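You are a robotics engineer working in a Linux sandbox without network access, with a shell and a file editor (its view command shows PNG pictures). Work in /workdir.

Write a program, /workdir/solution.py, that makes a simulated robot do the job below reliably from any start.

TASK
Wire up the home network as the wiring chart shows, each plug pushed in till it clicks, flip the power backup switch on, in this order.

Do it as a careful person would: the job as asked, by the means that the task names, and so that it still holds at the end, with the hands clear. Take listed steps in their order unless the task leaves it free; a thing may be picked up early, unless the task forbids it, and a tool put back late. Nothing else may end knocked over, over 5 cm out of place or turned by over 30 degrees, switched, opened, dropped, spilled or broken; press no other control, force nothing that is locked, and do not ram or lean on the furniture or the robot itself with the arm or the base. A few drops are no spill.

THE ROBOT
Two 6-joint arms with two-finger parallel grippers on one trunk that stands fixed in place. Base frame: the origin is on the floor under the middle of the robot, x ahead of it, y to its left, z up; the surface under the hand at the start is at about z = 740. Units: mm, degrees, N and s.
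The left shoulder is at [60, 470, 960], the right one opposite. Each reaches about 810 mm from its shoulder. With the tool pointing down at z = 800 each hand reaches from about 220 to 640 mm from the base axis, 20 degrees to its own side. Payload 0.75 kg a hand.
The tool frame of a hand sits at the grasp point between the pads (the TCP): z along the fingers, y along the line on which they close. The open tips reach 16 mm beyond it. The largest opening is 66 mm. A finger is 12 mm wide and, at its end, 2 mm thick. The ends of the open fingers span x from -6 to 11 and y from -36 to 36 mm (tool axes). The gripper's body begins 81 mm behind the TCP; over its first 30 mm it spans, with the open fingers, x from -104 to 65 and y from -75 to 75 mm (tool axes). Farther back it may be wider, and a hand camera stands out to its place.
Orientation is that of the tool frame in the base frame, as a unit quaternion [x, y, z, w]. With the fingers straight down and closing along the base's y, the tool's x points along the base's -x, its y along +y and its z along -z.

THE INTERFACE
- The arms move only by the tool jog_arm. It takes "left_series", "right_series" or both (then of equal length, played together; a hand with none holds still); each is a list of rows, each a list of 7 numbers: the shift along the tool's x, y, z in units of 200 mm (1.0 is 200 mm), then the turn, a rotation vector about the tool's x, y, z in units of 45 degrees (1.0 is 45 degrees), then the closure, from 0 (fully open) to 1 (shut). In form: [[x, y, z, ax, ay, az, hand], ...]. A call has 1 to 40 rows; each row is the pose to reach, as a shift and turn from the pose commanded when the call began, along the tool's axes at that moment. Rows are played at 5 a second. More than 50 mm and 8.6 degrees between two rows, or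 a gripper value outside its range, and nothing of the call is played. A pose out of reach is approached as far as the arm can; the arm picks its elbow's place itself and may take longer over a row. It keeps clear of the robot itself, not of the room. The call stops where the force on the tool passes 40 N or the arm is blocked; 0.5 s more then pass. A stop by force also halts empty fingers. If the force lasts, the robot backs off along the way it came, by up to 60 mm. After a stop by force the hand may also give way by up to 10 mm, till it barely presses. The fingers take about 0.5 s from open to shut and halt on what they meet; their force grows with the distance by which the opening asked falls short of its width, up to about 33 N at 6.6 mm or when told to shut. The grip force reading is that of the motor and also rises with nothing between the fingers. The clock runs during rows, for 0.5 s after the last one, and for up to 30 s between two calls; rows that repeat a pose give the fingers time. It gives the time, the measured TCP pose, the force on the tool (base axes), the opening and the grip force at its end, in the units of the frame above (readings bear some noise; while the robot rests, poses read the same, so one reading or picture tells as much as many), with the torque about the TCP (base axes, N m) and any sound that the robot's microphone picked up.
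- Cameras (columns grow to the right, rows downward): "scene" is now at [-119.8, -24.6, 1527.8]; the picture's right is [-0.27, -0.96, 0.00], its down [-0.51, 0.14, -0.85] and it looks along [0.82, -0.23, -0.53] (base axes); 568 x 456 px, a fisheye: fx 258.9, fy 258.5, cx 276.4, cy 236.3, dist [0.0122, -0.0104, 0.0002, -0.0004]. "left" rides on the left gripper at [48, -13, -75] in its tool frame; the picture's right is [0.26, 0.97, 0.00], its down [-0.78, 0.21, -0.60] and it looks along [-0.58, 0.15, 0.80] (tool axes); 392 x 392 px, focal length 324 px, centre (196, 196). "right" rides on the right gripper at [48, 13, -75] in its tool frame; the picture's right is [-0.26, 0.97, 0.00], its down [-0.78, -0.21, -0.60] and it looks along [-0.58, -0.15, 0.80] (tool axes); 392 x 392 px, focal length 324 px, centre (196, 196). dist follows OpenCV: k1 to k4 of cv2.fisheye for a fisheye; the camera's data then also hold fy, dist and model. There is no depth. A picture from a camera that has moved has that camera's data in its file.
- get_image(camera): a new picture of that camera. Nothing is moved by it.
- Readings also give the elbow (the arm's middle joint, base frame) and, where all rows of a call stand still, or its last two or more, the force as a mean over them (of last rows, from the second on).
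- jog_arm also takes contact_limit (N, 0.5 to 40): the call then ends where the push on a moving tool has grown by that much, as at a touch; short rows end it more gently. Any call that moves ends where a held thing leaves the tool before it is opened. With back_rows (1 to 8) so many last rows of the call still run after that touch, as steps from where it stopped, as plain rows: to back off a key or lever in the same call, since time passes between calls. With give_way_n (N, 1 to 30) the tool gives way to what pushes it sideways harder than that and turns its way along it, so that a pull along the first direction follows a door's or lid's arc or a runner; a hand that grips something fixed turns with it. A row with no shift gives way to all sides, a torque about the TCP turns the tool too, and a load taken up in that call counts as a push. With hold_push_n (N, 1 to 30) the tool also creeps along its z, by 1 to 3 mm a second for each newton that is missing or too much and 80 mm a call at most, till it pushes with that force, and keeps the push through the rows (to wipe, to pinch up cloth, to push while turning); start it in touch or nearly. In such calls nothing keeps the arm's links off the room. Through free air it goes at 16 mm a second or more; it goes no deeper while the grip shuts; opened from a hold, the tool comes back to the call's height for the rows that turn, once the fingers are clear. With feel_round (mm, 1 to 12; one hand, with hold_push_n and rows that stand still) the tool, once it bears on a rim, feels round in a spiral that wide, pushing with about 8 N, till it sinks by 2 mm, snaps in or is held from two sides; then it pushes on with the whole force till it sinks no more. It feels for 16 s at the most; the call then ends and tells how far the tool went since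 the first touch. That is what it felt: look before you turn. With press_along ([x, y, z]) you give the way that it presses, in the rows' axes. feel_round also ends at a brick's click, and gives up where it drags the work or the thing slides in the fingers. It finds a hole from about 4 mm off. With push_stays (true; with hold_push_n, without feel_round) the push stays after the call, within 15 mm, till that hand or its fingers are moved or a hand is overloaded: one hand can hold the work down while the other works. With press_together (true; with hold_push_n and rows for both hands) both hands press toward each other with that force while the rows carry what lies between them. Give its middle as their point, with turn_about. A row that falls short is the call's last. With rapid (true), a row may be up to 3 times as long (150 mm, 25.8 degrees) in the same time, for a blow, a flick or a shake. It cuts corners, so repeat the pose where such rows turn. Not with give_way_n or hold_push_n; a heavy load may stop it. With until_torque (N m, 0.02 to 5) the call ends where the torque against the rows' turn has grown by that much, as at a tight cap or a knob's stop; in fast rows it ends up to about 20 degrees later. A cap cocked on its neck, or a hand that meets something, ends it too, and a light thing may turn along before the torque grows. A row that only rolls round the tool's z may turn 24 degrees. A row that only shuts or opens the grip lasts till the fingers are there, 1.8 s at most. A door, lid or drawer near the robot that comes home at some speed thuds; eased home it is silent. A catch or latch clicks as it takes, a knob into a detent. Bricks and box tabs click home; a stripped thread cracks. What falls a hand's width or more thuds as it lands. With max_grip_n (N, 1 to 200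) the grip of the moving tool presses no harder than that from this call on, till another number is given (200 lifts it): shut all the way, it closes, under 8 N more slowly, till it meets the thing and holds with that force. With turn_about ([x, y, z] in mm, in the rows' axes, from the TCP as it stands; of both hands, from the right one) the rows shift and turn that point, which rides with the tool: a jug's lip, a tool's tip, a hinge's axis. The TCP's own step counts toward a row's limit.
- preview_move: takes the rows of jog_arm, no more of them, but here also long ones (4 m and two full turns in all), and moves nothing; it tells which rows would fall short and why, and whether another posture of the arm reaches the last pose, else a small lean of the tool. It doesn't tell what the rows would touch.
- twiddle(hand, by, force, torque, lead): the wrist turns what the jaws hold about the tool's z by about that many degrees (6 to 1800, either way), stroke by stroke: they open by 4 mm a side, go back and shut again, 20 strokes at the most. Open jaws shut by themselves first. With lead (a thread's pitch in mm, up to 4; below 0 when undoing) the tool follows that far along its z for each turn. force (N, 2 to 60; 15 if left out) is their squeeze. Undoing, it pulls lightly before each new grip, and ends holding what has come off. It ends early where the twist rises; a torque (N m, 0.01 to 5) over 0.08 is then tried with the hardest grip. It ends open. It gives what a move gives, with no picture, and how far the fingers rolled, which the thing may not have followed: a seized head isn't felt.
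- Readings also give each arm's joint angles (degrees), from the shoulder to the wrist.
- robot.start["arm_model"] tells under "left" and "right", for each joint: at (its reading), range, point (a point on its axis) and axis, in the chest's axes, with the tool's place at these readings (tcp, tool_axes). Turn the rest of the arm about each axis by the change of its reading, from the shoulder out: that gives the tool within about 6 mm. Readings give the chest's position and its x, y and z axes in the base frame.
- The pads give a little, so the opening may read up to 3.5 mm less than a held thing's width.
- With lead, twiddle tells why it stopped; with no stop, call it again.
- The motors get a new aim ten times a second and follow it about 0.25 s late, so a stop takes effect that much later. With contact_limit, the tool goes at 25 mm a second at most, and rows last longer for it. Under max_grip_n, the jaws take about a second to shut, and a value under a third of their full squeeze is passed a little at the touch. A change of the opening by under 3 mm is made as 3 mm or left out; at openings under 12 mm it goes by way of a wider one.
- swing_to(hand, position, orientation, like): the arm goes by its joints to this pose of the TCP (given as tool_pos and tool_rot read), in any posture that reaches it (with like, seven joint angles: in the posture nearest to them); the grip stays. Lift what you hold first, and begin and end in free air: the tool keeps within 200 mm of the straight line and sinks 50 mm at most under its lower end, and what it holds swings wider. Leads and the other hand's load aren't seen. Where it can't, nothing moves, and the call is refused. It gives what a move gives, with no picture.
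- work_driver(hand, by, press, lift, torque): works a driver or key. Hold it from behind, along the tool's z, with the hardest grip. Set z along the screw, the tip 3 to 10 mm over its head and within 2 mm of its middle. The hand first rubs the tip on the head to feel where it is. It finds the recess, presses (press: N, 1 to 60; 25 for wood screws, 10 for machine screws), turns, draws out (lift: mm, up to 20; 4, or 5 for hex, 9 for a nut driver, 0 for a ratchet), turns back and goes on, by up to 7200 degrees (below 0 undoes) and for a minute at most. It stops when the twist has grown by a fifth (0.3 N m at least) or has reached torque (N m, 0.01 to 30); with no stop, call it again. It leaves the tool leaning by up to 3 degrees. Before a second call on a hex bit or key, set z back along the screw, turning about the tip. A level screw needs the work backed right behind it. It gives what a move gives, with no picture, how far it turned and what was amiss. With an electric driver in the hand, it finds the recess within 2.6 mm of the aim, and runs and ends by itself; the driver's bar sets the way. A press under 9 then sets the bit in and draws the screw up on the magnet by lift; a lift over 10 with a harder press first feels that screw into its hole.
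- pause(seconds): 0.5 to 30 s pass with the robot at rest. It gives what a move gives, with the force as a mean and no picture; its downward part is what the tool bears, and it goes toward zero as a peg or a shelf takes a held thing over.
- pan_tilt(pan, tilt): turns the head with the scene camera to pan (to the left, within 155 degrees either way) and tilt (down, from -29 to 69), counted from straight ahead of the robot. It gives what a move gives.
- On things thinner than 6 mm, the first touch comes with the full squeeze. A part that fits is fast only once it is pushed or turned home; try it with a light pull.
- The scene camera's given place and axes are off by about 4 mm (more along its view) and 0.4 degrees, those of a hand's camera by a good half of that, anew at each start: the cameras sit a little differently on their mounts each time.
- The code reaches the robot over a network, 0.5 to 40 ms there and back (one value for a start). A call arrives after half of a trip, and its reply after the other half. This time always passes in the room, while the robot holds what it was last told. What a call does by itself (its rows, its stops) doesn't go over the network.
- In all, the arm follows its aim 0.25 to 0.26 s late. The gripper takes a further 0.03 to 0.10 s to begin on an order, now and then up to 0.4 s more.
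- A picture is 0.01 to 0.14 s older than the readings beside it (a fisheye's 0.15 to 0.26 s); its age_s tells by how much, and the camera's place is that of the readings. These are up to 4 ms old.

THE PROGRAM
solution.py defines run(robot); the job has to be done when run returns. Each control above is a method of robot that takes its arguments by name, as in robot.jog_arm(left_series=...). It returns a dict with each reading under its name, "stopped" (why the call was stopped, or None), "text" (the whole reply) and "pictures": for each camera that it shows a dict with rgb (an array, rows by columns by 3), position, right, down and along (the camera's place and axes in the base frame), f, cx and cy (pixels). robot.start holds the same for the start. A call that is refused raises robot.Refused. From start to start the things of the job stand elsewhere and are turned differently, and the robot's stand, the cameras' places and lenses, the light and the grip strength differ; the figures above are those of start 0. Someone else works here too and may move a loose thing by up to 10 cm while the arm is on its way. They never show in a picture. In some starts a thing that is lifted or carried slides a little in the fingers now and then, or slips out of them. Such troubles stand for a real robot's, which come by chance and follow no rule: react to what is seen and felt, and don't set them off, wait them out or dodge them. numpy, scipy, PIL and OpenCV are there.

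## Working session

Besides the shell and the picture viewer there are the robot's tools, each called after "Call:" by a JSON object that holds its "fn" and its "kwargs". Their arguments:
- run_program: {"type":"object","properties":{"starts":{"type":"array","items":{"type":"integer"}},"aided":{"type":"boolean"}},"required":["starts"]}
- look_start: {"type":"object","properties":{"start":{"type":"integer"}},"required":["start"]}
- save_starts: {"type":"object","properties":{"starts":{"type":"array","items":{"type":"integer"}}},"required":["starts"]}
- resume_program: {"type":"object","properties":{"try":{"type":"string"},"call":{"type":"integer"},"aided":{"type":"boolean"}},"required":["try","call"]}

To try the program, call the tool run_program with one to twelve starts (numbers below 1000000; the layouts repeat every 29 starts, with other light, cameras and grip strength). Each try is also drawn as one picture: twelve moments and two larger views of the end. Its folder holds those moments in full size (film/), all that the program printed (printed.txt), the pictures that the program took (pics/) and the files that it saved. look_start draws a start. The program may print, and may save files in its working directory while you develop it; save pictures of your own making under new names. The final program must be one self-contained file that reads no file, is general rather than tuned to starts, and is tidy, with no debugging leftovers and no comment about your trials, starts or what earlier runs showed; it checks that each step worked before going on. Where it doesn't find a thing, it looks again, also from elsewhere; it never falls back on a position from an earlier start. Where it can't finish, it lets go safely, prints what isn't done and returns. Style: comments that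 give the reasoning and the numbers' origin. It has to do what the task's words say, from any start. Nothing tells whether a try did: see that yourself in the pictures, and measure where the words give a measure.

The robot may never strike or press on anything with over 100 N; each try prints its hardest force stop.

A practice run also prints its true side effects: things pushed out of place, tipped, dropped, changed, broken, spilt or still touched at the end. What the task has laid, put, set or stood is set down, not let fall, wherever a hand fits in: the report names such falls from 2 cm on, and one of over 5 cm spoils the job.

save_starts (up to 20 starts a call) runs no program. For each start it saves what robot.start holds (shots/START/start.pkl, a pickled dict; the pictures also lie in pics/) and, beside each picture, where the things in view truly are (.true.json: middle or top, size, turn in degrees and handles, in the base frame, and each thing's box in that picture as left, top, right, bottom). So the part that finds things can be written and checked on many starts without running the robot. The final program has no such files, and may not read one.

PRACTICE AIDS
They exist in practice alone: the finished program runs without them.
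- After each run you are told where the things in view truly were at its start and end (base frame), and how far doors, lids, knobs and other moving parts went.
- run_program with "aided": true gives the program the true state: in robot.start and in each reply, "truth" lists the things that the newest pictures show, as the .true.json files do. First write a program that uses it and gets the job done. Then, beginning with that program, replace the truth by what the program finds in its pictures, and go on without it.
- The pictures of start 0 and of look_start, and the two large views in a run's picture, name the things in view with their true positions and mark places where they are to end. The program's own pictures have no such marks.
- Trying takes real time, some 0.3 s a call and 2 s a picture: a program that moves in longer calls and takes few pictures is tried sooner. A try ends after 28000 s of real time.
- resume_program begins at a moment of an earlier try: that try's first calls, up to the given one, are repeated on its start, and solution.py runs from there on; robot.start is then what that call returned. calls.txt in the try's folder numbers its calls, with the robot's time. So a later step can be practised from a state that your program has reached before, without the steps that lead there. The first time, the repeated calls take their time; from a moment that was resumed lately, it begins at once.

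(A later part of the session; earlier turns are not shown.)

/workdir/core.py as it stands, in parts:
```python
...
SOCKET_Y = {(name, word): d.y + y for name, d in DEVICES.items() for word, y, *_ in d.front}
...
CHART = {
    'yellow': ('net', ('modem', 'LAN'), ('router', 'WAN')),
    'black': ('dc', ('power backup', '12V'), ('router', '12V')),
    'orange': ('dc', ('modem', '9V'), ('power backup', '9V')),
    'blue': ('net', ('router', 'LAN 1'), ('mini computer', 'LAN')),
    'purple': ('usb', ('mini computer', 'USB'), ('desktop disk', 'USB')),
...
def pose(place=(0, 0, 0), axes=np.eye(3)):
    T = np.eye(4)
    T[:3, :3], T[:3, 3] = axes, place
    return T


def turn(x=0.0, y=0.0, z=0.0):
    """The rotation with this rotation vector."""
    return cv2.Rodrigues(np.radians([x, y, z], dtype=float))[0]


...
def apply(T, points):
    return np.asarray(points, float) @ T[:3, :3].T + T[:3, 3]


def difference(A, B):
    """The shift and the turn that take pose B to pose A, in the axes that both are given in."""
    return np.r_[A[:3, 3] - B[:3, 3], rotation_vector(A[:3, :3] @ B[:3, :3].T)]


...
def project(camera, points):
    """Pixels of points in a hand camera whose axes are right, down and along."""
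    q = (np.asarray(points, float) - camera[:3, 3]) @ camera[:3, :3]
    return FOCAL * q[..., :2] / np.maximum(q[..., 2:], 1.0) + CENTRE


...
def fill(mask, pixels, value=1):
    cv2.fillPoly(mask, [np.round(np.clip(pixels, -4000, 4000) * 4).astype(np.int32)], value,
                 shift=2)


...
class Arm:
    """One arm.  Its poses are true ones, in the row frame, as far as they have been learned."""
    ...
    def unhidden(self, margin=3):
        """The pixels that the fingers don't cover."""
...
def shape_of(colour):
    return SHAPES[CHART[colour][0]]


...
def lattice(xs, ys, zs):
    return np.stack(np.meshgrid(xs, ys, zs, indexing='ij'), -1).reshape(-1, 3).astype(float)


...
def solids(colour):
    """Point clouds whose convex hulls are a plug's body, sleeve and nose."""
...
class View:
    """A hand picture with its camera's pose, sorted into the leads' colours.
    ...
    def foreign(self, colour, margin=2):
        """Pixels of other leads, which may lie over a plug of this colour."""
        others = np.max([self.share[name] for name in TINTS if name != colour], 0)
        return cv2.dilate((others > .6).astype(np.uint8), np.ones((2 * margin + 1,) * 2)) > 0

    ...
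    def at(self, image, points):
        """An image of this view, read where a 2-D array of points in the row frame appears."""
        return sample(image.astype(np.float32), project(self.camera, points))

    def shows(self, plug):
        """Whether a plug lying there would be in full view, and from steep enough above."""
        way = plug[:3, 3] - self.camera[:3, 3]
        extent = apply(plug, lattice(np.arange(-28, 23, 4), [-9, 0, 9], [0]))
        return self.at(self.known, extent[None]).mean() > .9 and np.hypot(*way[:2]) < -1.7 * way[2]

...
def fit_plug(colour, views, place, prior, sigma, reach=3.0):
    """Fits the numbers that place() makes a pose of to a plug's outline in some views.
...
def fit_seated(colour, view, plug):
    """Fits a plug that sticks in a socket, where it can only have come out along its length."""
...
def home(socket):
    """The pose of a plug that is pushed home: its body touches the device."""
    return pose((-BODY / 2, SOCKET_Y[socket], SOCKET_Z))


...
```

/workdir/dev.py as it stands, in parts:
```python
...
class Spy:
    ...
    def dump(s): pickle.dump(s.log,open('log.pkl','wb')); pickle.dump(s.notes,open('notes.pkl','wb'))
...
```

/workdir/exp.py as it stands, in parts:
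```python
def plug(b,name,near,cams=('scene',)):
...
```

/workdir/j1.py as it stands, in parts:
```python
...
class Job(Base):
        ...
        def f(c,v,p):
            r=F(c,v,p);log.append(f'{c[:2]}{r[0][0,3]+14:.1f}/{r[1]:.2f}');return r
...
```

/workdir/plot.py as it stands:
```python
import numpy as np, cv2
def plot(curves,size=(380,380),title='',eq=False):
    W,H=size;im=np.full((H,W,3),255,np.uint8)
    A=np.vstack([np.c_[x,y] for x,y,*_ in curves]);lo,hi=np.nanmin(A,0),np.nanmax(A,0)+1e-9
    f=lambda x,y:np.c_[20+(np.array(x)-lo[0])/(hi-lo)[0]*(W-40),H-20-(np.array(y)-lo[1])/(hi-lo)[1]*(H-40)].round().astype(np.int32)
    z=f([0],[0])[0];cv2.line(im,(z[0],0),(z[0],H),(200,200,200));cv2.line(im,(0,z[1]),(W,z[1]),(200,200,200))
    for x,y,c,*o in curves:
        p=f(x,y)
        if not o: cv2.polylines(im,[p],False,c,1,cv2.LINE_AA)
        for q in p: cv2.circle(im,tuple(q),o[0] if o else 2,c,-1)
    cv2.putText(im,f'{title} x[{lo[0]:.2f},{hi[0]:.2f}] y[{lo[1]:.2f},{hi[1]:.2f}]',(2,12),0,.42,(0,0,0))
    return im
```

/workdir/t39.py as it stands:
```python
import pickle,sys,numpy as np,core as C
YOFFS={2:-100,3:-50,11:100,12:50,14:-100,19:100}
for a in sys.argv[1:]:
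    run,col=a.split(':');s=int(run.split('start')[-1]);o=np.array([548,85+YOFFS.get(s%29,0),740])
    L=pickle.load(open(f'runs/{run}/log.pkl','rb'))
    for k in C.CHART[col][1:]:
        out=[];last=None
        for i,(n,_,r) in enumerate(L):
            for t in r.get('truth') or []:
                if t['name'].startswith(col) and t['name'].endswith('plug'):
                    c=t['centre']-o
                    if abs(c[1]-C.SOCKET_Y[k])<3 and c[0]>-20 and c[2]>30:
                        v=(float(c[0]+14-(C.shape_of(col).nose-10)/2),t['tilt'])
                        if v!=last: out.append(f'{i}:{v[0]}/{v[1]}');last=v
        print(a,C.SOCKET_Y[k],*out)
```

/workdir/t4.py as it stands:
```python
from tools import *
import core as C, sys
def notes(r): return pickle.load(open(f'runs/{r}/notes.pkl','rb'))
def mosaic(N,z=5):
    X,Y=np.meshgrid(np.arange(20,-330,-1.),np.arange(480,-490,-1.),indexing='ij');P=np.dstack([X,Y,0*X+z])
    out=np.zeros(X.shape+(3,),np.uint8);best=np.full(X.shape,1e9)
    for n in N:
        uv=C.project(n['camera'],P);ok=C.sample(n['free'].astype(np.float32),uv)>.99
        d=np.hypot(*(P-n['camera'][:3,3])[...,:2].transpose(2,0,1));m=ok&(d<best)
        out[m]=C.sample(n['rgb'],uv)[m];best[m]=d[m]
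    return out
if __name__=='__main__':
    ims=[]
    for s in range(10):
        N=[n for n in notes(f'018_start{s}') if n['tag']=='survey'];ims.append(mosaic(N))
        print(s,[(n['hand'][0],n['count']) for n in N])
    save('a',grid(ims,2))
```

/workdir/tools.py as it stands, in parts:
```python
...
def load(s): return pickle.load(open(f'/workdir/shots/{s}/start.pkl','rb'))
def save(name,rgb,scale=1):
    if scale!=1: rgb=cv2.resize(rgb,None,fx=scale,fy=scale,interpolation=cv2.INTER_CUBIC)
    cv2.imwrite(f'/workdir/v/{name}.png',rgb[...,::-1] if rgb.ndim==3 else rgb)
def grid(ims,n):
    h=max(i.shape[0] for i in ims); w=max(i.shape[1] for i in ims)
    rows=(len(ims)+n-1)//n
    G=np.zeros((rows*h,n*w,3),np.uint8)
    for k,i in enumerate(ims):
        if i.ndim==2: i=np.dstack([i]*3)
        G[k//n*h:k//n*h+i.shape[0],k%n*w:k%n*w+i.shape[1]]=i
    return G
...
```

```bash
cd /workdir; python t39.py 035_start2:blue | tail -30; grep PRESS runs/035_start2/trace.txt; cat t10.py; python t10.py 035_start1 978 990; python t10.py 035_start18 922 934
```

```text
035_start2:blue -22 540:-6.5/90 543:-5.5/90 546:-4.5/90 548:-0.5/91 549:0.5/91 551:0.5/90 582:-0.5/90 1019:-0.5/91
035_start2:blue -131 596:-6.5/92 598:-5.5/92 601:-4.5/92 604:-3.5/92 605:-0.5/92 727:-0.5/94 729:-0.5/98 730:-1.5/97 1106:-6.5/95 1108:-5.5/96 1110:-5.5/94
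[920]   PRESS yellow 304 from 906 gap -0.0 w13.3 moved [ 0.4 -0.4  0.1  0.8 -0.1 -0.4] ''
[937]   PRESS orange 256 from 923 gap -1.0 w10.5 moved [ 0.4 -0.   0.   0.   0.5  0.4] ''
[954]   PRESS orange 185 from 940 gap -0.3 w10.5 moved [ 0.7  0.2  0.4  0.9  1.2 -1. ] ''
[971]   PRESS black 135 from 957 gap -1.8 w10.5 moved [ 0.5 -0.6  0.2  1.1  0.1  0.5] ''
[988]   PRESS black 66 from 974 gap -1.7 w10.5 moved [ 0.1  0.5  0.4  0.9  0.4 -0.3] ''
[1005]   PRESS yellow 22 from 991 gap -0.4 w13.3 moved [ 0.  -0.   0.2  0.9 -0.2  0.2] ''
[1024]   PRESS blue -22 from 1008 gap -1.4 w13.3 moved [ 0.1  0.2  0.  -0.5  0.  -0.1] ''
[1041]   PRESS green -392.5 from 1027 gap 0.2 w9.3 moved [ 0.4 -0.5  0.3  1.   0.4  0.5] ''
[1058]   PRESS purple -300 from 1044 gap -0.0 w14.9 moved [ 0.1  0.3 -0.1 -1.7 -0.3 -0.1] ''
[1075]   PRESS green -219 from 1061 gap -0.4 w9.3 moved [ 0.2  0.6  0.1  0.2  0.4 -1.1] ''
[1092]   PRESS purple -175 from 1078 gap -0.3 w14.9 moved [ 0.1  0.4  0.4 -1.3  0.7  0.4] ''
[1109]   PRESS blue -131 from 1095 gap -1.6 w13.3 moved [ 1.8 -0.5  0.3 -1.  -0.1  1.1] ''
import pickle,sys,numpy as np
from scipy.spatial.transform import Rotation as R
np.set_printoptions(precision=1,suppress=True,linewidth=170)
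L=pickle.load(open(f'runs/{sys.argv[1]}/log.pkl','rb'))
for i in range(int(sys.argv[2]),int(sys.argv[3])):
    n,k,r=L[i]
    if n!='jog_arm': print(i,n);continue
    h='left' if 'left_series' in k else 'right';rows=np.array(k[h+'_series'])
    Rm=R.from_quat(r[h+'_tool_rot']).as_matrix()
    print(i,len(rows),'cmd',Rm@rows[-1,:3]*200,'pos',np.array(r[h+'_tool_pos']),'q',np.array(r[h+'_joint angles'])[[0,1,3,4,5,6]],'F',np.array(r[h+'_force']).round(),(r['stopped'] or '')[:90],r.get('heard') or '',str(r.get(h+' hand out of reach, approached as far as the arm can',''))[:110])
978 3 cmd [2.8 1.4 1.2] pos [528.7  66.4 791.9] q [ 45.7  54.5  57.2 -19.5  52.3  61.8] F [-28.  15.   3.]   
979 3 cmd [-19.4 -13.9  -0.7] pos [528.4  65.9 792.2] q [ 45.7  54.5  57.1 -19.5  52.4  62. ] F [-9. 10.  2.]   
980 3 cmd [0. 0. 0.] pos [528.5  65.5 792.6] q [ 45.7  54.5  57.  -19.4  52.4  61.9] F [-7.  6.  0.]   
981 7 cmd [-9.4 -2.6 59.3] pos [521.6  65.7 836.9] q [ 46.2  49.6  57.6 -18.4  56.9  60.5] F [ 6. -6. -4.]   
982 3 cmd [ 1.3 -1.5 14.8] pos [520.8  65.8 849. ] q [ 46.2  48.4  57.4 -18.   57.9  59.6] F [ 0. -1. -4.]   
983 22 cmd [-124.   363.2  174.3] pos [326.7 409.6 997.5] q [  8.6 -16.6 119.8   5.9  74.2  12.1] F [ 6. -1.  1.]   
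984 3 cmd [0. 0. 0.] pos [ 322.7 -422.9  999.2] q [  7.4 -17.8 120.4   3.9  74.9   7.9] F [ 2. -0.  1.]   
985 24 cmd [278.6 360.5 -85.5] pos [523.6 -50.2 808.4] q [ 49.5  52.8  59.9 -31.3  49.9  67.4] F [-7. -9.  2.]   
986 3 cmd [0. 0. 0.] pos [523.7 -50.  808.5] q [ 49.5  52.8  59.8 -31.3  49.9  67.4] F [-7. -8.  2.]   
987 3 cmd [ 2.2  3.7 39.7] pos [522.8 -48.8 824.8] q [ 49.5  51.4  59.3 -30.2  51.4  65.7] F [ 4.  5. -4.]   
988 14 cmd [   1.6 -264.    -5.4] pos [ 530.1 -308.7  837. ] q [ 21.2  25.8 101.7 -11.2  30.9  32.8] F [ 8.  3. -2.]   
989 4 cmd [ -5.5  -2.5 -44.7] pos [ 530.8 -310.5  812.4] q [ 21.4  28.8 102.4 -14.7  27.6  35.8] F [-1. -1.  3.]   
922 3 cmd [6.1 3.  3.5] pos [533.2  73.8 787.4] q [ 46.6  55.   58.3 -26.9  51.9  64.2] F [-19.  11.   4.]   
923 3 cmd [4.8 2.6 2.8] pos [533.3  73.8 787.3] q [ 46.6  55.1  58.2 -27.2  52.1  64. ] F [-18.   6.   2.]   
924 3 cmd [2.5 1.4 1.3] pos [533.4  73.9 787.3] q [ 46.6  55.1  58.1 -27.2  52.1  63.7] F [-23.  10.   5.]   
925 3 cmd [-18.7 -13.4  -1.1] pos [533.2  74.2 787.5] q [ 46.7  55.1  58.1 -27.3  52.4  63.7] F [-6.  5.  2.]   
926 3 cmd [0. 0. 0.] pos [533.4  73.9 787.9] q [ 46.7  55.1  58.  -27.3  52.4  63.7] F [-8.  9.  1.]   
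927 7 cmd [-8.9 -2.6 59. ] pos [521.8  74.5 827.8] q [ 47.5  50.1  59.6 -25.9  56.7  61.9] F [  9. -10.  -3.]   
928 3 cmd [ 1.3 -1.8 20.7] pos [520.2  74.1 842.5] q [ 47.5  49.   58.5 -24.7  59.   60.1] F [-2.  1. -5.]   
929 22 cmd [-114.4  369.3  174.6] pos [326.7 418.  993.8] q [  8.  -14.9 118.8   4.3  76.3   9.4] F [ 8. -1.  1.]   
930 3 cmd [0. 0. 0.] pos [ 324.  -417.2  995.3] q [  9.5 -17.3 120.6   2.5  74.   10.6] F [ 2. -0.  1.]   
931 23 cmd [270.7 365.1 -67.3] pos [524.3 -51.9 814.2] q [ 49.5  51.8  61.  -32.4  49.3  68.6] F [ -8. -10.   2.]   
932 3 cmd [0. 0. 0.] pos [524.4 -51.6 814.4] q [ 49.5  51.8  61.  -32.4  49.3  68.6] F [ -7. -10.   0.]   
933 3 cmd [ 2.4  3.9 38. ] pos [522.3 -51.  824.5] q [ 49.7  51.1  60.3 -31.6  51.3  67.1] F [-0. -2. -4.]   
```

```bash
cd /workdir; cat > t40.py <<'EOF'
import pickle,sys,numpy as np
np.set_printoptions(precision=1,suppress=True,linewidth=170)
for run in sys.argv[1:]:
    L=pickle.load(open(f'runs/{run}/log.pkl','rb'));last={}
    for i,(n,k,r) in enumerate(L):
        if n!='jog_arm': continue
        h='left' if 'left_series' in k else 'right'
        if h in last and i-last[h]>10:
            j=last[h];q=lambda m:np.array(L[m][2][h+'_joint angles'])[[0,1,3,4,5,6]]
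            prev=max(m for m in range(i) if L[m][0]=='jog_arm')
            print(run,h,j,i,'rows',len(k[h+'_series']),'drift idle',q(prev)-q(j),'in call',(q(i)-q(prev)) if len(k[h+'_series'])==3 else '')
        last[h]=i
EOF
python t40.py 035_start1 035_start18 035_start8; cat t9.py t39.py
```

```text
035_start1 left 1 28 rows 13 drift idle [-0.2 -0.7  0.5  0.  -0.2 -0.1] in call 
035_start1 right 27 67 rows 17 drift idle [-0.2 -0.7 -0.4  0.1  0.  -0.1] in call 
035_start1 right 75 459 rows 17 drift idle [-0.1 -1.   0.4 -0.1 -0.3 -0.2] in call 
035_start1 left 458 487 rows 21 drift idle [-0.1 -0.6  0.3  0.   0.2 -0.1] in call 
035_start1 right 494 551 rows 14 drift idle [-0.2 -0.9  0.2 -0.1 -0.1 -0.1] in call 
035_start1 left 565 851 rows 20 drift idle [-0.4 -0.9  0.3  0.   0.3 -0.3] in call 
035_start1 right 850 984 rows 3 drift idle [-0.1 -1.1  0.4  0.1  0.2  0. ] in call [0.1 0.  0.  0.  0.  0. ]
035_start1 left 983 1057 rows 17 drift idle [-0.1 -0.8  0.3  0.1  0.3 -0.1] in call 
035_start18 left 1 28 rows 14 drift idle [ 0.  -0.6  0.5  0.  -0.4 -0.1] in call 
035_start18 right 27 67 rows 17 drift idle [-0.2 -0.8 -0.6  0.1  0.3  0. ] in call 
035_start18 right 75 404 rows 18 drift idle [-0.2 -1.1  0.6 -0.1 -0.3 -0.3] in call 
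035_start18 left 403 432 rows 21 drift idle [-0.1 -0.8  0.3  0.1  0.4  0. ] in call 
035_start18 right 439 497 rows 14 drift idle [-0.2 -0.8  0.5 -0.2 -0.2  0. ] in call 
035_start18 left 496 798 rows 20 drift idle [-0.1 -1.1  0.4  0.1  0.2 -0.2] in call 
035_start18 right 797 930 rows 3 drift idle [ 0.  -1.1  0.6  0.   0.1 -0.1] in call [0. 0. 0. 0. 0. 0.]
035_start18 left 929 1003 rows 17 drift idle [-0.2 -1.   0.4  0.1  0.2 -0.2] in call 
035_start8 left 1 28 rows 13 drift idle [ 0.  -0.6  0.6  0.  -0.4  0. ] in call 
035_start8 right 27 63 rows 23 drift idle [-0.2 -0.7 -0.3  0.1  0.1 -0.1] in call 
035_start8 left 62 76 rows 15 drift idle [-0.1 -0.4  0.4  0.  -0.2  0. ] in call 
035_start8 right 75 404 rows 19 drift idle [ 0.  -1.   0.3 -0.4 -0.2  0.1] in call 
035_start8 left 403 432 rows 21 drift idle [-0.4 -0.6  0.3  0.3  0.2 -0.3] in call 
035_start8 right 439 496 rows 15 drift idle [-0.2 -0.7  0.4  0.  -0.2 -0.1] in call 
035_start8 left 495 864 rows 20 drift idle [-0.2 -0.6  0.1  0.2  0.2 -0.2] in call 
035_start8 right 863 996 rows 3 drift idle [-0.2 -0.9  0.4  0.1  0.2 -0.2] in call [ 0.1  0.1 -0.1 -0.1  0.2  0.2]
035_start8 left 995 1083 rows 17 drift idle [-0.3 -0.9  0.4  0.3  0.2 -0.3] in call 
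from t6 import *
def draw(n,scale=1.3,truth=True):
    im=cv2.resize(n['rgb'],None,fx=scale,fy=scale,interpolation=cv2.INTER_CUBIC)
    im=(255*(im/255.)**.6).astype(np.uint8)
    def hull(colour,T,c):
        for part in C.solids(colour):
            p=(C.project(n['camera'],C.apply(T,part))+.5)*scale-.5
            if np.abs(p).max()<3000: cv2.polylines(im,[np.round(cv2.convexHull(p.astype(np.float32))[:,0]*4).astype(np.int32)],True,c,1,cv2.LINE_AA,2)
    if n['held']:
        hull(n['held'][0],n['tool']@n['held'][1],(0,255,0))
        if truth:
            for t in n['truth'] or []:
                if t['name'].startswith(n['held'][0]) and t['name'].endswith('plug'): hull(n['held'][0],tpose(t,n['origin']),(255,0,0))
    cv2.putText(im,f"{n['call']} {n['tag']} {n['hand']}",(3,14),0,.5,(255,255,0),1)
    return im
if __name__=='__main__':
    N=notes(sys.argv[1]);calls=[int(a) for a in sys.argv[2:]]
    save('a',grid([draw(min(N,key=lambda n:abs(n['call']-c))) for c in calls],3))
import pickle,sys,numpy as np,core as C
YOFFS={2:-100,3:-50,11:100,12:50,14:-100,19:100}
for a in sys.argv[1:]:
    run,col=a.split(':');s=int(run.split('start')[-1]);o=np.array([548,85+YOFFS.get(s%29,0),740])
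    L=pickle.load(open(f'runs/{run}/log.pkl','rb'))
    for k in C.CHART[col][1:]:
        out=[];last=None
        for i,(n,_,r) in enumerate(L):
            for t in r.get('truth') or []:
                if t['name'].startswith(col) and t['name'].endswith('plug'):
                    c=t['centre']-o
                    if abs(c[1]-C.SOCKET_Y[k])<3 and c[0]>-20 and c[2]>30:
                        v=(float(c[0]+14-(C.shape_of(col).nose-10)/2),t['tilt'])
                        if v!=last: out.append(f'{i}:{v[0]}/{v[1]}');last=v
        print(a,C.SOCKET_Y[k],*out)
```

View /workdir/runs/035_start2/film.png

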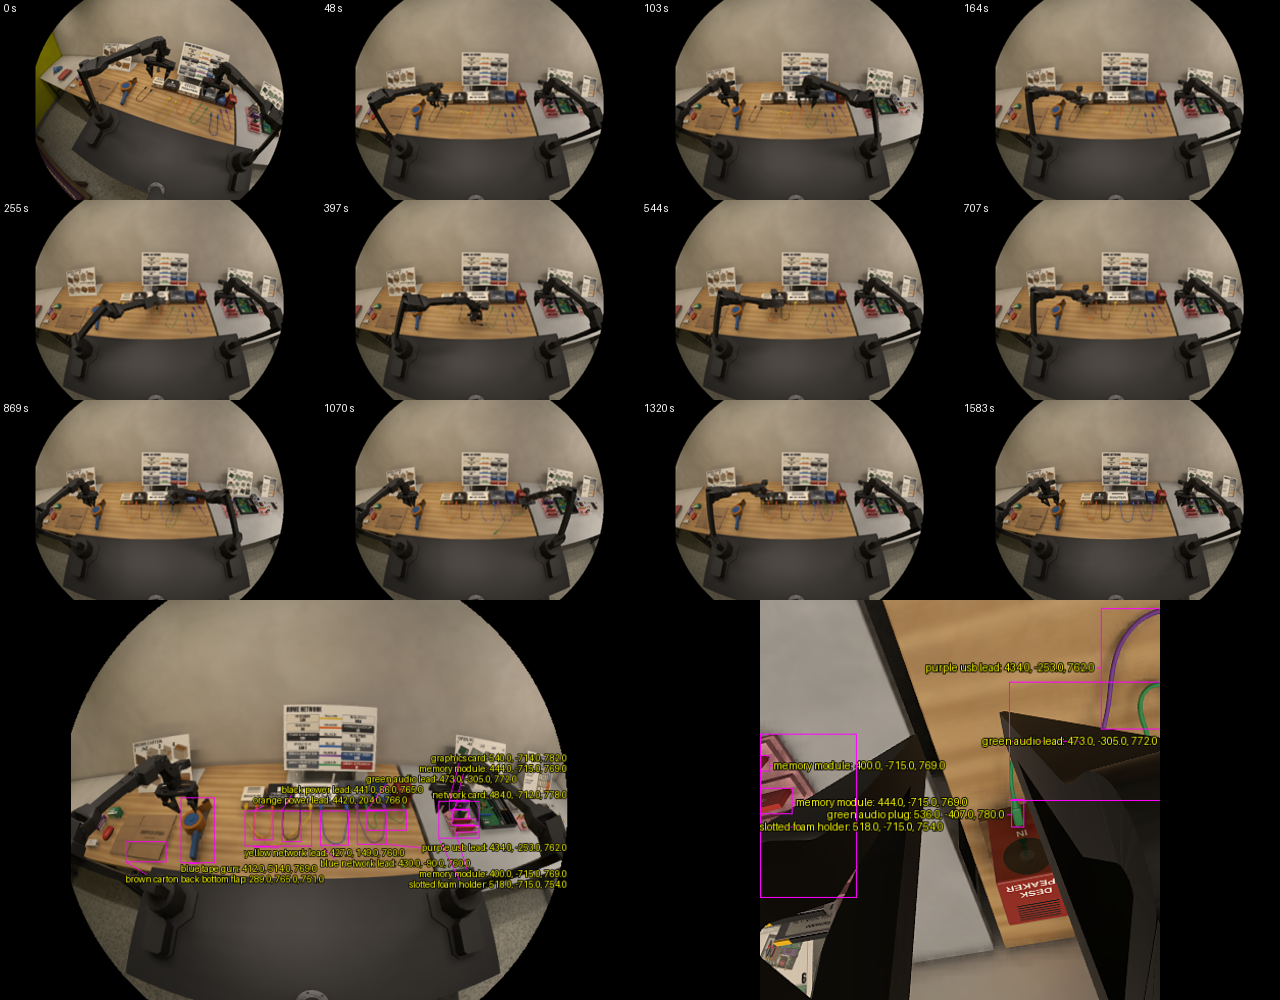

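```bash
cd /workdir; cat > t41.py <<'EOF'
from t6 import *
N=[n for n in notes(sys.argv[1]) if n['tag']=='inspect']
col=sys.argv[2];y=float(sys.argv[3]);k=[s for s in C.CHART[col][1:] if C.SOCKET_Y[s]==y][0]
ims=[]
for n in N:
    v=C.View(n['rgb'],n['camera'],n['free'],True)
    if not v.shows(C.home(k)): continue
    P,a=C.fit_seated(col,v,C.home(k));print(n['call'],n['hand'],C.difference(P,C.home(k)).round(1),a)
    c=C.project(n['camera'],C.home(k)[:3,3]);S=5
    M=np.array([[S,0,300-S*c[0]],[0,S,300-S*c[1]]]);im=cv2.warpAffine(n['rgb'],M,(600,600),flags=cv2.INTER_CUBIC)
    im=(255*(im/255.)**.6).astype(np.uint8)
    for T,cc in ((P,(0,255,0)),):
      for part in C.solids(col)[:2]:
        p=C.project(n['camera'],C.apply(T,part))*S+M[:,2]
        cv2.polylines(im,[np.round(cv2.convexHull(p.astype(np.float32))[:,0]*4).astype(np.int32)],True,cc,1,cv2.LINE_AA,2)
    cv2.putText(im,f"{n['call']}",(3,14),0,.5,(255,255,0),1);ims.append(im)
save('a',grid(ims[:4],2))
EOF
python t41.py 035_start2 blue -131; grep -n "" runs/035_start2/trace.txt | sed -n '/\[6[0-9][0-9]\]/,/\[9[0-9][0-9]\]/p' | cut -c1-170 | grep -v "held\|lies" | head -30; python t10.py 035_start2 1102 1112
```

```text
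892 right [ 1.6 -3.  -0.  -0.1 -0.1  0.8] 0.8286604361370716
43:[607]   push home [0. 0.] [0.  0.9] x -1.2 F20 tilt0
44:[614] TAKE purple [ -52. -320.] yaw 16 cost 0.0 x0.0 right p26 -175 room [14 14] cov 0 end 1
47:[659]   push home [0. 0.] [0.  0.6] x -1.2 F16 tilt0
48:[667] TAKE purple [ -66. -338.] yaw -40 cost 0.0 x0.0 right p22 -300 room [14 14] cov 0 end 2
51:[711]   push home [0. 0.] [ 0.  -0.5] x 0.1 F15 tilt0
52:[720] TAKE green [ -43. -128.] yaw -23 cost 4.2 x0.5 right p22 -392.5 room [14  3] cov 0 end 1
54:[744]   lay LIFT (-204, -148, -35, 0) (-130, -432, -60, 0) [-200. -202.]
56:[775]   push home [0. 0.] [ 0.5 -0.1] x -0.4 F17 tilt0
57:[783] TAKE green [-281. -128.] yaw 130 cost 0.0 x0.0 right p22 -219 room [14 14] cov 0 end 2
60:[821]   push missed [0. 0.] [-0.3  0. ] x -13.6 F12 tilt0
62:[841]   push missed [ 0.5  -0.75] [ 0.5 -0.2] x -14.8 F12 tilt0
64:[855]   push blocked [0.   2.75] None x -14.6
66:[885]   push home [0.   2.75] [0.  1.8] x -0.9 F12 tilt0
67:[905] CHECK  gr-0.2/0.88 pu0.0/0.99 gr0.4/0.94 pu0.3/0.97 bl1.6/0.83 bl1.4/0.97 ye0.4/0.93 bl1.7/0.85 bl1.8/0.89 or0.3/0.90 or1.0/0.95 ye0.0/0.99 12
1102 3 cmd [-0.3 -0.1 -4.9] pos [ 530.6 -135.4  798.5] q [ 40.9  44.4  76.4 -24.5  42.3  55.4] F [2. 1. 2.]   
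1103 3 cmd [-0.7 -0.4 -4.4] pos [ 530.7 -136.7  793.6] q [ 40.9  44.9  76.4 -25.   42.1  56. ] F [2. 1. 4.]   
1104 3 cmd [0. 0. 0.] pos [ 530.3 -136.5  793.2] q [ 40.9  44.9  76.4 -24.6  42.1  55.6] F [-3. -4.  4.]   
1105 3 cmd [ 7.9 -2.9  4.9] pos [ 530.9 -136.9  793.3] q [ 40.8  45.   76.3 -24.7  42.2  55.4] F [-11.  -5.   3.]   
1106 3 cmd [ 5.8 -2.3  3.9] pos [ 531.2 -137.   793.5] q [ 40.8  45.   76.3 -24.8  42.2  55.1] F [-10.  -2.   0.]   
1107 3 cmd [ 4.5 -1.7  3.2] pos [ 531.6 -137.1  793.5] q [ 40.8  45.1  76.1 -24.8  42.2  54.6] F [-16.  -5.   1.]   
1108 3 cmd [ 2.5 -0.9  1.5] pos [ 532.2 -137.3  793.7] q [ 40.8  45.2  75.9 -25.1  42.4  54.5] F [-19.  -6.   0.]   
1109 3 cmd [-15.6   8.6  -2.4] pos [ 532.2 -137.   793.6] q [ 40.9  45.2  75.8 -25.1  42.5  54.6] F [2. 3. 1.]   
1110 3 cmd [0. 0. 0.] pos [ 531.5 -137.   793.3] q [ 40.9  45.2  75.8 -24.7  42.7  54.3] F [-3. -2.  0.]   
1111 7 cmd [-8.5  1.5 58.4] pos [ 524.  -138.1  840.5] q [ 41.5  39.7  76.3 -23.5  48.1  52.6] F [ 7.  6. -3.]   
```

View /workdir/v/a.png

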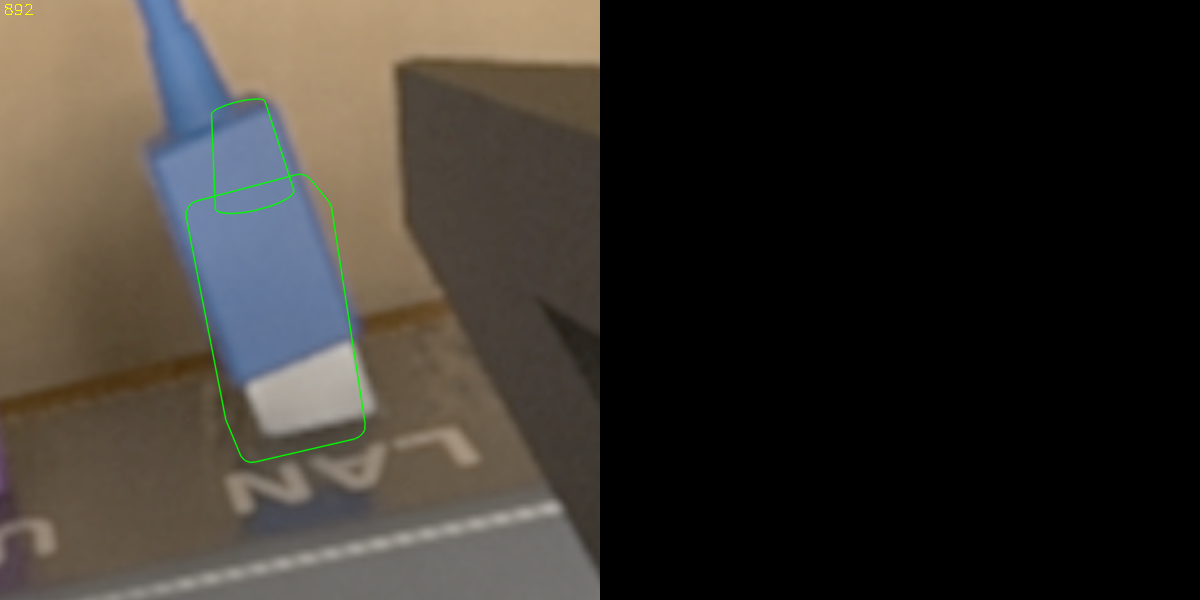

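```bash
cd /workdir; cat t37.py; cat t6.py | head -30; python - <<'EOF'
import pickle
L=pickle.load(open('/workdir/runs/035_start2/log.pkl','rb'))
for i in (892,893,894,895,1100):
    print(i,L[i][0],[(t['name'],t['centre']) for t in L[i][2].get('truth') or [] if 'plug' in t['name']])
EOF
```

```text
from t4 import *
import glob,collections
D=collections.defaultdict(list)
NOSE=dict(yellow=13,blue=13,orange=10,black=10,purple=9,green=14)
for d in sorted(glob.glob('runs/033_*')+glob.glob('runs/030_*')+glob.glob('runs/028_*')):
    for n in notes(d[5:]):
        if n['tag']!='inspect': continue
        v=C.View(n['rgb'],n['camera'],n['free'],True)
        for s,c in n['seated'].items():
            if not v.shows(C.home(s)): continue
            T=[t['centre']-n['origin'] for t in n['truth'] or [] if t['name'].startswith(c) and t['name'].endswith('plug') and abs((t['centre']-n['origin'])[1]-C.SOCKET_Y[s])<5]
            if not T: continue
            p,a=C.fit_seated(c,v,C.home(s));true=T[0][0]+14-(NOSE[c]-10)/2
            way=C.home(s)[:3,3]-n['camera'][:3,3]
            D[s].append((p[0,3]+14,a,true,*way));
            if true<-2: print(d,s,round(p[0,3]+14,1),round(a,2),true)
for s,v in D.items():
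    v=np.array(v);g=v[v[:,1]>.7];e=g[:,0]-g[:,2]
    print(s,len(v),len(g),'fit',np.percentile(g[:,0],[0,10,50,90,100]).round(1),'err mean %.2f sd %.2f'%(e.mean(),e.std()))
pickle.dump(dict(D),open('seat.pkl','wb'))
from t4 import *
from plot import plot
COL=dict(yellow=(200,170,0),orange=(255,90,0),black=(0,0,0),blue=(0,80,255),purple=(150,0,200),green=(0,160,0),table=(200,200,200))
NOSE=dict(yellow=13,blue=13,orange=10,black=10,purple=9,green=14)
def tpose(t,origin):
    c=t['name'].split()[0]
    return C.pose(t['centre']-origin,C.turn(z=t['yaw']+90)@C.turn(y=90-t['tilt']))@C.pose((-(NOSE[c]-10)/2,0,0))
def tablemask(n):
    r=C.PIXEL_RAYS@n['camera'][:3,:3].T;e=n['camera'][:3,3]
    P=e+r*(-e[2]/np.minimum(r[...,2:],-1e-3))
    return n['free']&(P[...,0]<-6)&(P[...,0]>-320)&(P[...,1]>-450)&(P[...,1]<480)
if __name__=='__main__':
  S={c:[] for c in COL};rng=np.random.default_rng(0);T=[]
  for s in range(10):
    for n in notes(f'018_start{s}'):
        m=tablemask(n);im=n['rgb'].astype(np.float32);tab=np.median(im[m],0);T.append(tab)
        f=lambda p:np.log((p+8)/(tab+8))
        S['table'].append(f(im[m][rng.integers(m.sum(),size=150)]))
        for t in n['truth']:
            if t['name'].endswith('plug'):
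                P=C.apply(tpose(t,n['origin']),rng.uniform(-1,1,(25,3))*[10,3,3]);u=C.project(n['camera'],P).round().astype(int)
                u=u[(u>=0).all(1)&(u<392).all(1)];u=u[n['free'][u[:,1],u[:,0]]]
                S[t['name'].split()[0]].append(f(im[u[:,1],u[:,0]]))
  S={c:np.vstack(v) for c,v in S.items()};pickle.dump(S,open('col.pkl','wb'))
  T=np.array(T);print(np.percentile(T[:,1],[0,50,100]),np.percentile(T[:,0]/T[:,1],[0,50,100]),np.percentile(T[:,2]/T[:,1],[0,50,100]))
  for c,v in S.items(): print(c,np.percentile(np.c_[v[:,0]-v[:,1],v[:,2]-v[:,1],v.mean(1)],[2,50,98],axis=0).T.round(2).tolist())
  a=plot([(v[:,0]-v[:,1],v[:,2]-v[:,1],COL[c],1) for c,v in list(S.items())[::-1]],(800,700),'R-G,B-G')
  b=plot([(v[:,2]-v[:,0],v.mean(1),COL[c],1) for c,v in list(S.items())[::-1]],(800,700),'B-R,L')
  save('a',np.hstack([a,b]))
892 get_image [('orange power plug', [533.0, 241.0, 781.0]), ('blue network plug', [535.0, -37.0, 780.0]), ('blue network plug', [528.0, -150.0, 778.0]), ('purple usb plug', [533.0, -190.0, 779.0]), ('purple usb plug', [533.0, -315.0, 780.0]), ('green audio plug', [536.0, -234.0, 780.0])]
893 jog_arm [('orange power plug', [533.0, 241.0, 781.0]), ('blue network plug', [535.0, -37.0, 780.0]), ('blue network plug', [528.0, -150.0, 778.0]), ('purple usb plug', [533.0, -190.0, 779.0]), ('purple usb plug', [533.0, -315.0, 780.0]), ('green audio plug', [536.0, -234.0, 780.0])]
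894 jog_arm [('orange power plug', [533.0, 241.0, 781.0]), ('blue network plug', [535.0, -37.0, 780.0]), ('blue network plug', [528.0, -150.0, 778.0]), ('purple usb plug', [533.0, -190.0, 779.0]), ('purple usb plug', [533.0, -315.0, 780.0]), ('green audio plug', [536.0, -234.0, 780.0])]
895 jog_arm [('orange power plug', [533.0, 241.0, 781.0]), ('blue network plug', [535.0, -37.0, 780.0]), ('blue network plug', [528.0, -150.0, 778.0]), ('purple usb plug', [533.0, -190.0, 779.0]), ('purple usb plug', [533.0, -315.0, 780.0]), ('green audio plug', [536.0, -234.0, 780.0])]
1100 jog_arm [('yellow network plug', [536.0, 289.0, 780.0]), ('orange power plug', [534.0, 241.0, 780.0]), ('orange power plug', [534.0, 170.0, 780.0]), ('blue network plug', [535.0, -37.0, 780.0]), ('blue network plug', [528.0, -150.0, 778.0]), ('purple usb plug', [533.0, -190.0, 780.0]), ('purple usb plug', [534.0, -315.0, 780.0]), ('green audio plug', [536.0, -234.0, 780.0])]
```

```bash
cd /workdir; cat > t42.py <<'EOF'
from t4 import *
import glob,collections,pickle
NOSE=dict(yellow=13,blue=13,orange=10,black=10,purple=9,green=14)
out=[]
for d in sorted(sum((glob.glob(f'runs/{r}_*') for r in ('026','027','028','030','033','034','035')),[])):
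    try: N=notes(d[5:])
    except Exception as e: continue
    for n in N:
        if n['tag'] not in('inspect','look'): continue
        for s,c in n['seated'].items():
            T=[t['centre']-n['origin'] for t in n['truth'] or [] if t['name'].startswith(c) and t['name'].endswith('plug')]
            T=[t for t in T if abs(t[1]-C.SOCKET_Y[s])<9 and t[0]>-32 and t[2]>30]
            if not T: continue
            true=T[0][0]+14-(NOSE[c]-10)/2
            if n['tag']=='look' and true>-2: continue
            free=n['free']
            if n['tag']=='look':
                a=C.Arm.__new__(C.Arm);a.mount=n['mount'];a.opening=n['opening'];a.mount_known=True;free=a.unhidden()
            v=C.View.__new__(C.View);v.camera=n['camera'];v.known=free
            if not v.shows(C.home(s)) or n['camera'][2,3]>260: continue
            out.append((d[5:],n['call'],n['tag'],s,c,true,n['rgb'],n['camera'],free))
pickle.dump(out,open('seat2.pkl','wb'));print(len(out),collections.Counter((o[2],round(o[5])) for o in out))
EOF
python t42.py
```

```text
1248 Counter({('inspect', 0): 991, ('inspect', -1): 155, ('inspect', -2): 74, ('look', -2): 13, ('inspect', -3): 8, ('look', -4): 3, ('inspect', -4): 3, ('inspect', -8): 1})
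```

```bash
cd /workdir; cat > t43.py <<'EOF'
from t4 import *
import pickle,collections
D=pickle.load(open('seat2.pkl','rb'))
def fit2(colour,view,plug):
    front, view = np.zeros((C.PIXELS, C.PIXELS), np.uint8), C.copy(view)
    C.fill(front, C.project(view.camera, C.apply(plug, [(7, -25, 0), (7, 25, 0), (50, 25, 0), (50, -25, 0)])))
    view.known = view.known & (front == 0)
    def place(x,y,z,roll,tilt,yaw): return plug@C.pose((14,y,z),C.turn(roll,tilt,yaw))@C.pose((x-14,0,0))
    return [C.fit_plug(colour,[view],place,(-g,0,0,0,0,0),(3,1,.3,1,1+g/2,1+g),4) for g in (0,6)]
def bare(colour,view,plug):
    sh=C.shape_of(colour);xs=np.arange(4,16.1,.25)
    P=C.apply(plug,C.lattice(xs,[-2,0,2],[sh.height/2])).reshape(len(xs),3,3)
    s=view.at(view.share[colour],P).mean(1);k=view.at(view.known&~view.foreign(colour,1),P).min(1)
    return xs,s,k
R=[]
for run,call,tag,s,c,true,rgb,cam,free in D:
    v=C.View(rgb,cam,free,True);p,a=C.fit_seated(c,v,C.home(s));F=fit2(c,v,C.home(s));xs,sh,k=bare(c,v,C.home(s))
    R.append((run,call,tag,s,c,true,p[0,3]+14,a,[(f[0][0,3]+14,f[1]) for f in F],sh,k,C.home(s)[:3,3]-cam[:3,3]))
pickle.dump(R,open('seat3.pkl','wb'))
EOF
time python t43.py; cat > t44.py <<'EOF'
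import pickle,numpy as np,core as C,collections
np.set_printoptions(precision=1,suppress=True,linewidth=190)
R=pickle.load(open('seat3.pkl','rb'));xs=np.arange(4,16.1,.25)
S=collections.defaultdict(list)
for run,call,tag,s,c,true,x,a,F,sh,k,way in R:
    low=np.flatnonzero((sh<.5)&(k>.5));edge=xs[low[0]]-14 if len(low) else 2
    b=max(F,key=lambda f:f[1])
    S[s].append((true,x,a,*b,edge))
    if true<-2.2: print(run,call,tag,c,C.SOCKET_Y[s],'true',true,'fit %.1f/%.2f'%(x,a),'multi',np.round(F,2).tolist(),'edge',edge,way)
for s,v in S.items():
    v=np.array(v);v=v[(v[:,0]>-1.2)&(v[:,2]>.7)]
    print(s,len(v),'fit',np.percentile(v[:,1],[0,5,50,95]),'multi',np.percentile(v[:,3],[0,5,50,95]),'edge',np.percentile(v[:,5],[0,2,10,50,95]),'agr',np.percentile(v[:,2],[2,10,50]).round(2)*100)
EOF
python t44.py
```

```text
027_start16 936 look blue -131 true -3.5 fit -0.3/0.82 multi [[0.15, 0.84], [-5.65, 0.73]] edge -1.75 [ 203.3   23.6 -207.4]
027_start16 936 look blue -22 true -2.5 fit -0.8/0.94 multi [[-0.57, 0.94], [-1.95, 0.97]] edge -1.75 [ 203.3  132.6 -207.4]
027_start16 965 look blue -22 true -2.5 fit -1.0/0.86 multi [[-0.79, 0.88], [-2.41, 0.89]] edge -2.25 [ 202.3   19.9 -217.6]
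027_start16 1006 look blue -131 true -3.5 fit -0.7/0.86 multi [[-0.55, 0.87], [-4.97, 0.84]] edge -2.5 [ 200.2   22.  -208.1]
027_start16 1006 look blue -22 true -2.5 fit -1.1/0.93 multi [[-0.94, 0.93], [-2.15, 0.98]] edge -2.25 [ 200.2  131.  -208.1]
027_start16 1035 look blue -22 true -2.5 fit -0.6/0.89 multi [[-0.43, 0.89], [-2.02, 0.95]] edge -1.75 [ 202.1   22.8 -220. ]
027_start16 1076 look blue -131 true -3.5 fit -0.2/0.84 multi [[0.01, 0.84], [-2.23, 0.93]] edge -1.75 [ 202.5   21.7 -208.3]
027_start16 1076 look blue -22 true -2.5 fit -0.5/0.95 multi [[-0.29, 0.95], [-1.52, 0.99]] edge -1.75 [ 202.5  130.7 -208.3]
027_start16 1119 inspect blue -22 true -2.5 fit -0.6/0.89 multi [[-0.74, 0.91], [-2.08, 0.96]] edge -2.0 [ 122.2   10.5 -142.5]
027_start16 1122 inspect blue -131 true -3.5 fit -1.7/0.93 multi [[-1.63, 0.94], [-2.14, 0.97]] edge -2.5 [  95.    56.4 -155.1]
027_start16 1124 inspect blue -131 true -3.5 fit -2.0/0.95 multi [[-1.94, 0.95], [-2.52, 0.98]] edge -2.75 [  95.6   65.6 -161. ]
028_start16 854 inspect orange 256 true -3.0 fit -2.1/0.97 multi [[-2.1, 0.97], [-3.09, 0.96]] edge -2.75 [  35.1   65.2 -189.6]
028_start16 856 inspect orange 256 true -3.0 fit -2.4/0.96 multi [[-2.41, 0.96], [-2.63, 0.96]] edge -3.0 [  39.6   98.3 -175.4]
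028_start16 858 inspect orange 256 true -3.0 fit -1.7/0.94 multi [[-1.61, 0.95], [-2.02, 0.93]] edge -3.0 [  67.7   23.1 -178.4]
030_start11 927 inspect blue -22 true -2.5 fit 0.1/0.99 multi [[0.18, 0.99], [-0.4, 0.98]] edge -0.5 [  94.7   67.9 -161.7]
030_start11 929 inspect blue -22 true -2.5 fit -0.8/0.97 multi [[-0.78, 0.97], [-1.2, 0.97]] edge -2.0 [  66.    21.3 -180.6]
030_start11 931 inspect blue -22 true -2.5 fit -0.5/0.97 multi [[-0.45, 0.97], [-0.8, 0.97]] edge -1.5 [  61.9  -22.8 -174.2]
030_start16 973 inspect orange 256 true -3.0 fit -1.9/0.99 multi [[-1.85, 0.99], [-3.46, 0.97]] edge -2.25 [  33.4   63.4 -188. ]
030_start16 975 inspect orange 256 true -3.0 fit -1.6/0.98 multi [[-1.57, 0.98], [-3.79, 0.95]] edge -2.25 [  31.5   16.1 -185.9]
030_start2 870 inspect blue -131 true -3.5 fit -1.4/0.91 multi [[-1.43, 0.92], [-2.12, 0.96]] edge -3.75 [  64.4   22.8 -175.6]
034_start1 906 inspect black 135 true -3.0 fit 4.4/0.61 multi [[3.46, 0.61], [-7.18, 0.49]] edge 2 [  65.2   63.8 -176. ]
034_start1 908 inspect black 135 true -3.0 fit 1.9/0.65 multi [[1.61, 0.71], [-4.1, 0.84]] edge -0.5 [  37.5   98.8 -179.4]
034_start1 910 inspect black 135 true -3.0 fit 2.0/0.61 multi [[1.86, 0.65], [-3.75, 0.77]] edge 2 [  68.9   23.8 -178.6]
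034_start7 377 look yellow 22 true -2.5 fit -2.1/0.96 multi [[-2.12, 0.96], [-2.61, 0.96]] edge -2.25 [ 114.7   20.2 -153.1]
034_start7 660 look yellow 22 true -2.5 fit -2.4/0.94 multi [[-2.49, 0.95], [-4.29, 0.95]] edge -2.0 [ 217.9   84.  -218.3]
034_start7 668 look yellow 22 true -2.5 fit -2.9/0.96 multi [[-3.11, 0.96], [-3.7, 0.96]] edge -3.0 [ 116.7   87.6 -148.8]
034_start7 916 look yellow 22 true -2.5 fit -1.6/0.94 multi [[-1.85, 0.95], [-3.62, 0.95]] edge -1.5 [ 225.7  140.1 -207.9]
034_start7 1102 inspect yellow 22 true -2.5 fit -1.8/0.93 multi [[-1.78, 0.93], [-2.23, 0.94]] edge -2.25 [  96.4   27.3 -154.4]
034_start7 1104 inspect yellow 22 true -2.5 fit -2.2/0.96 multi [[-2.45, 0.96], [-3.57, 0.97]] edge -1.75 [ 120.6   65.  -140.7]
034_start7 1106 inspect yellow 22 true -2.5 fit -2.0/0.96 multi [[-1.94, 0.96], [-2.36, 0.96]] edge -1.75 [ 121.7   12.3 -145.2]
034_start7 1108 inspect yellow 22 true -2.5 fit -2.0/0.94 multi [[-1.92, 0.95], [-3.02, 0.96]] edge -2.0 [ 114.9   -9.3 -143.9]
034_start8 887 inspect purple -175 true -2.5 fit 0.1/0.92 multi [[0.15, 0.92], [-1.26, 0.94]] edge -0.5 [ 123.5  -65.2 -144. ]
035_start2 892 inspect blue -131 true -7.5 fit 1.6/0.83 multi [[1.26, 0.84], [-6.59, 0.96]] edge -9.75 [  63.5   24.2 -176.7]
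035_start3 1136 inspect purple -300 true -2.5 fit -2.3/0.87 multi [[-1.24, 0.92], [-1.65, 0.99]] edge -2.25 [  33.8   26.8 -190.2]
035_start3 1138 inspect purple -300 true -2.5 fit -1.0/0.91 multi [[-0.94, 0.91], [-1.57, 0.95]] edge -1.25 [  62.2  -64.4 -175.1]
035_start3 1140 inspect purple -300 true -2.5 fit -0.3/0.91 multi [[-0.33, 0.92], [-0.91, 0.96]] edge -1.5 [  67.9  -24.  -176.6]
035_start3 1142 inspect purple -300 true -2.5 fit -1.3/0.90 multi [[-1.2, 0.91], [-2.01, 0.93]] edge -1.75 [  39.6  -97.7 -179.3]
('desktop disk', 'USB') 64 fit [-0.7 -0.3  0.1  0.6] multi [-0.6 -0.3  0.   0.5] edge [2. 2. 2. 2. 2.] agr [95. 96. 98.]
('desk speaker', 'IN') 60 fit [-1.  -0.4 -0.   1. ] multi [-0.8 -0.   0.3  1. ] edge [-2.  -1.2 -0.8 -0.2  2. ] agr [88. 89. 92.]
('mini computer', 'LAN') 66 fit [-0.   0.3  1.   1.8] multi [-1.4 -0.6  0.5  1.6] edge [2. 2. 2. 2. 2.] agr [89. 92. 95.]
('mini computer', 'USB') 67 fit [-0.6  0.1  0.6  1.5] multi [-4.  -0.9 -0.   0.8] edge [0.5 0.6 1.  2.  2. ] agr [91. 93. 95.]
('mini computer', 'AUDIO') 71 fit [-0.2 -0.   1.1  2.4] multi [-2.1 -0.9  0.9  1.7] edge [-0.8 -0.1  0.5  1.2  2. ] agr [92. 94. 97.]
('router', 'WAN') 129 fit [-3.7 -1.1  0.2  0.9] multi [-3.5 -2.  -0.2  0.6] edge [-1.2 -1.2 -1.  -0.5  0.1] agr [93. 94. 96.]
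('router', '12V') 137 fit [-1.  -0.4  0.9  3. ] multi [-4.7 -0.3  1.   2.8] edge [-2.2  0.3  1.2  2.   2. ] agr [79. 81. 86.]
('router', 'LAN 1') 106 fit [-0.3  0.2  0.8  1.4] multi [-1.6 -0.6  0.5  1.3] edge [-0.8 -0.5 -0.4  0.   0.9] agr [94. 95. 97.]
('power backup', '12V') 125 fit [-0.6 -0.3  0.5  2. ] multi [-0.4 -0.1  0.6  2. ] edge [2. 2. 2. 2. 2.] agr [81. 83. 87.]
('power backup', '9V') 131 fit [-0.3 -0.1  0.6  1.2] multi [-0.4 -0.2  0.6  1.1] edge [2. 2. 2. 2. 2.] agr [89. 93. 97.]
('modem', '9V') 126 fit [-0.5  0.1  0.6  1.1] multi [-1.9  0.1  0.6  1.1] edge [-1.5 -1.2 -0.8 -0.2  0.2] agr [93. 96. 98.]
('modem', 'LAN') 62 fit [-0.7 -0.2  0.3  0.9] multi [-0.8 -0.6  0.3  0.9] edge [-1.5 -1.  -0.2  0.2  0.8] agr [95. 97. 98.]
real	1m22.885s
user	1m22.520s
sys	0m0.468s
```

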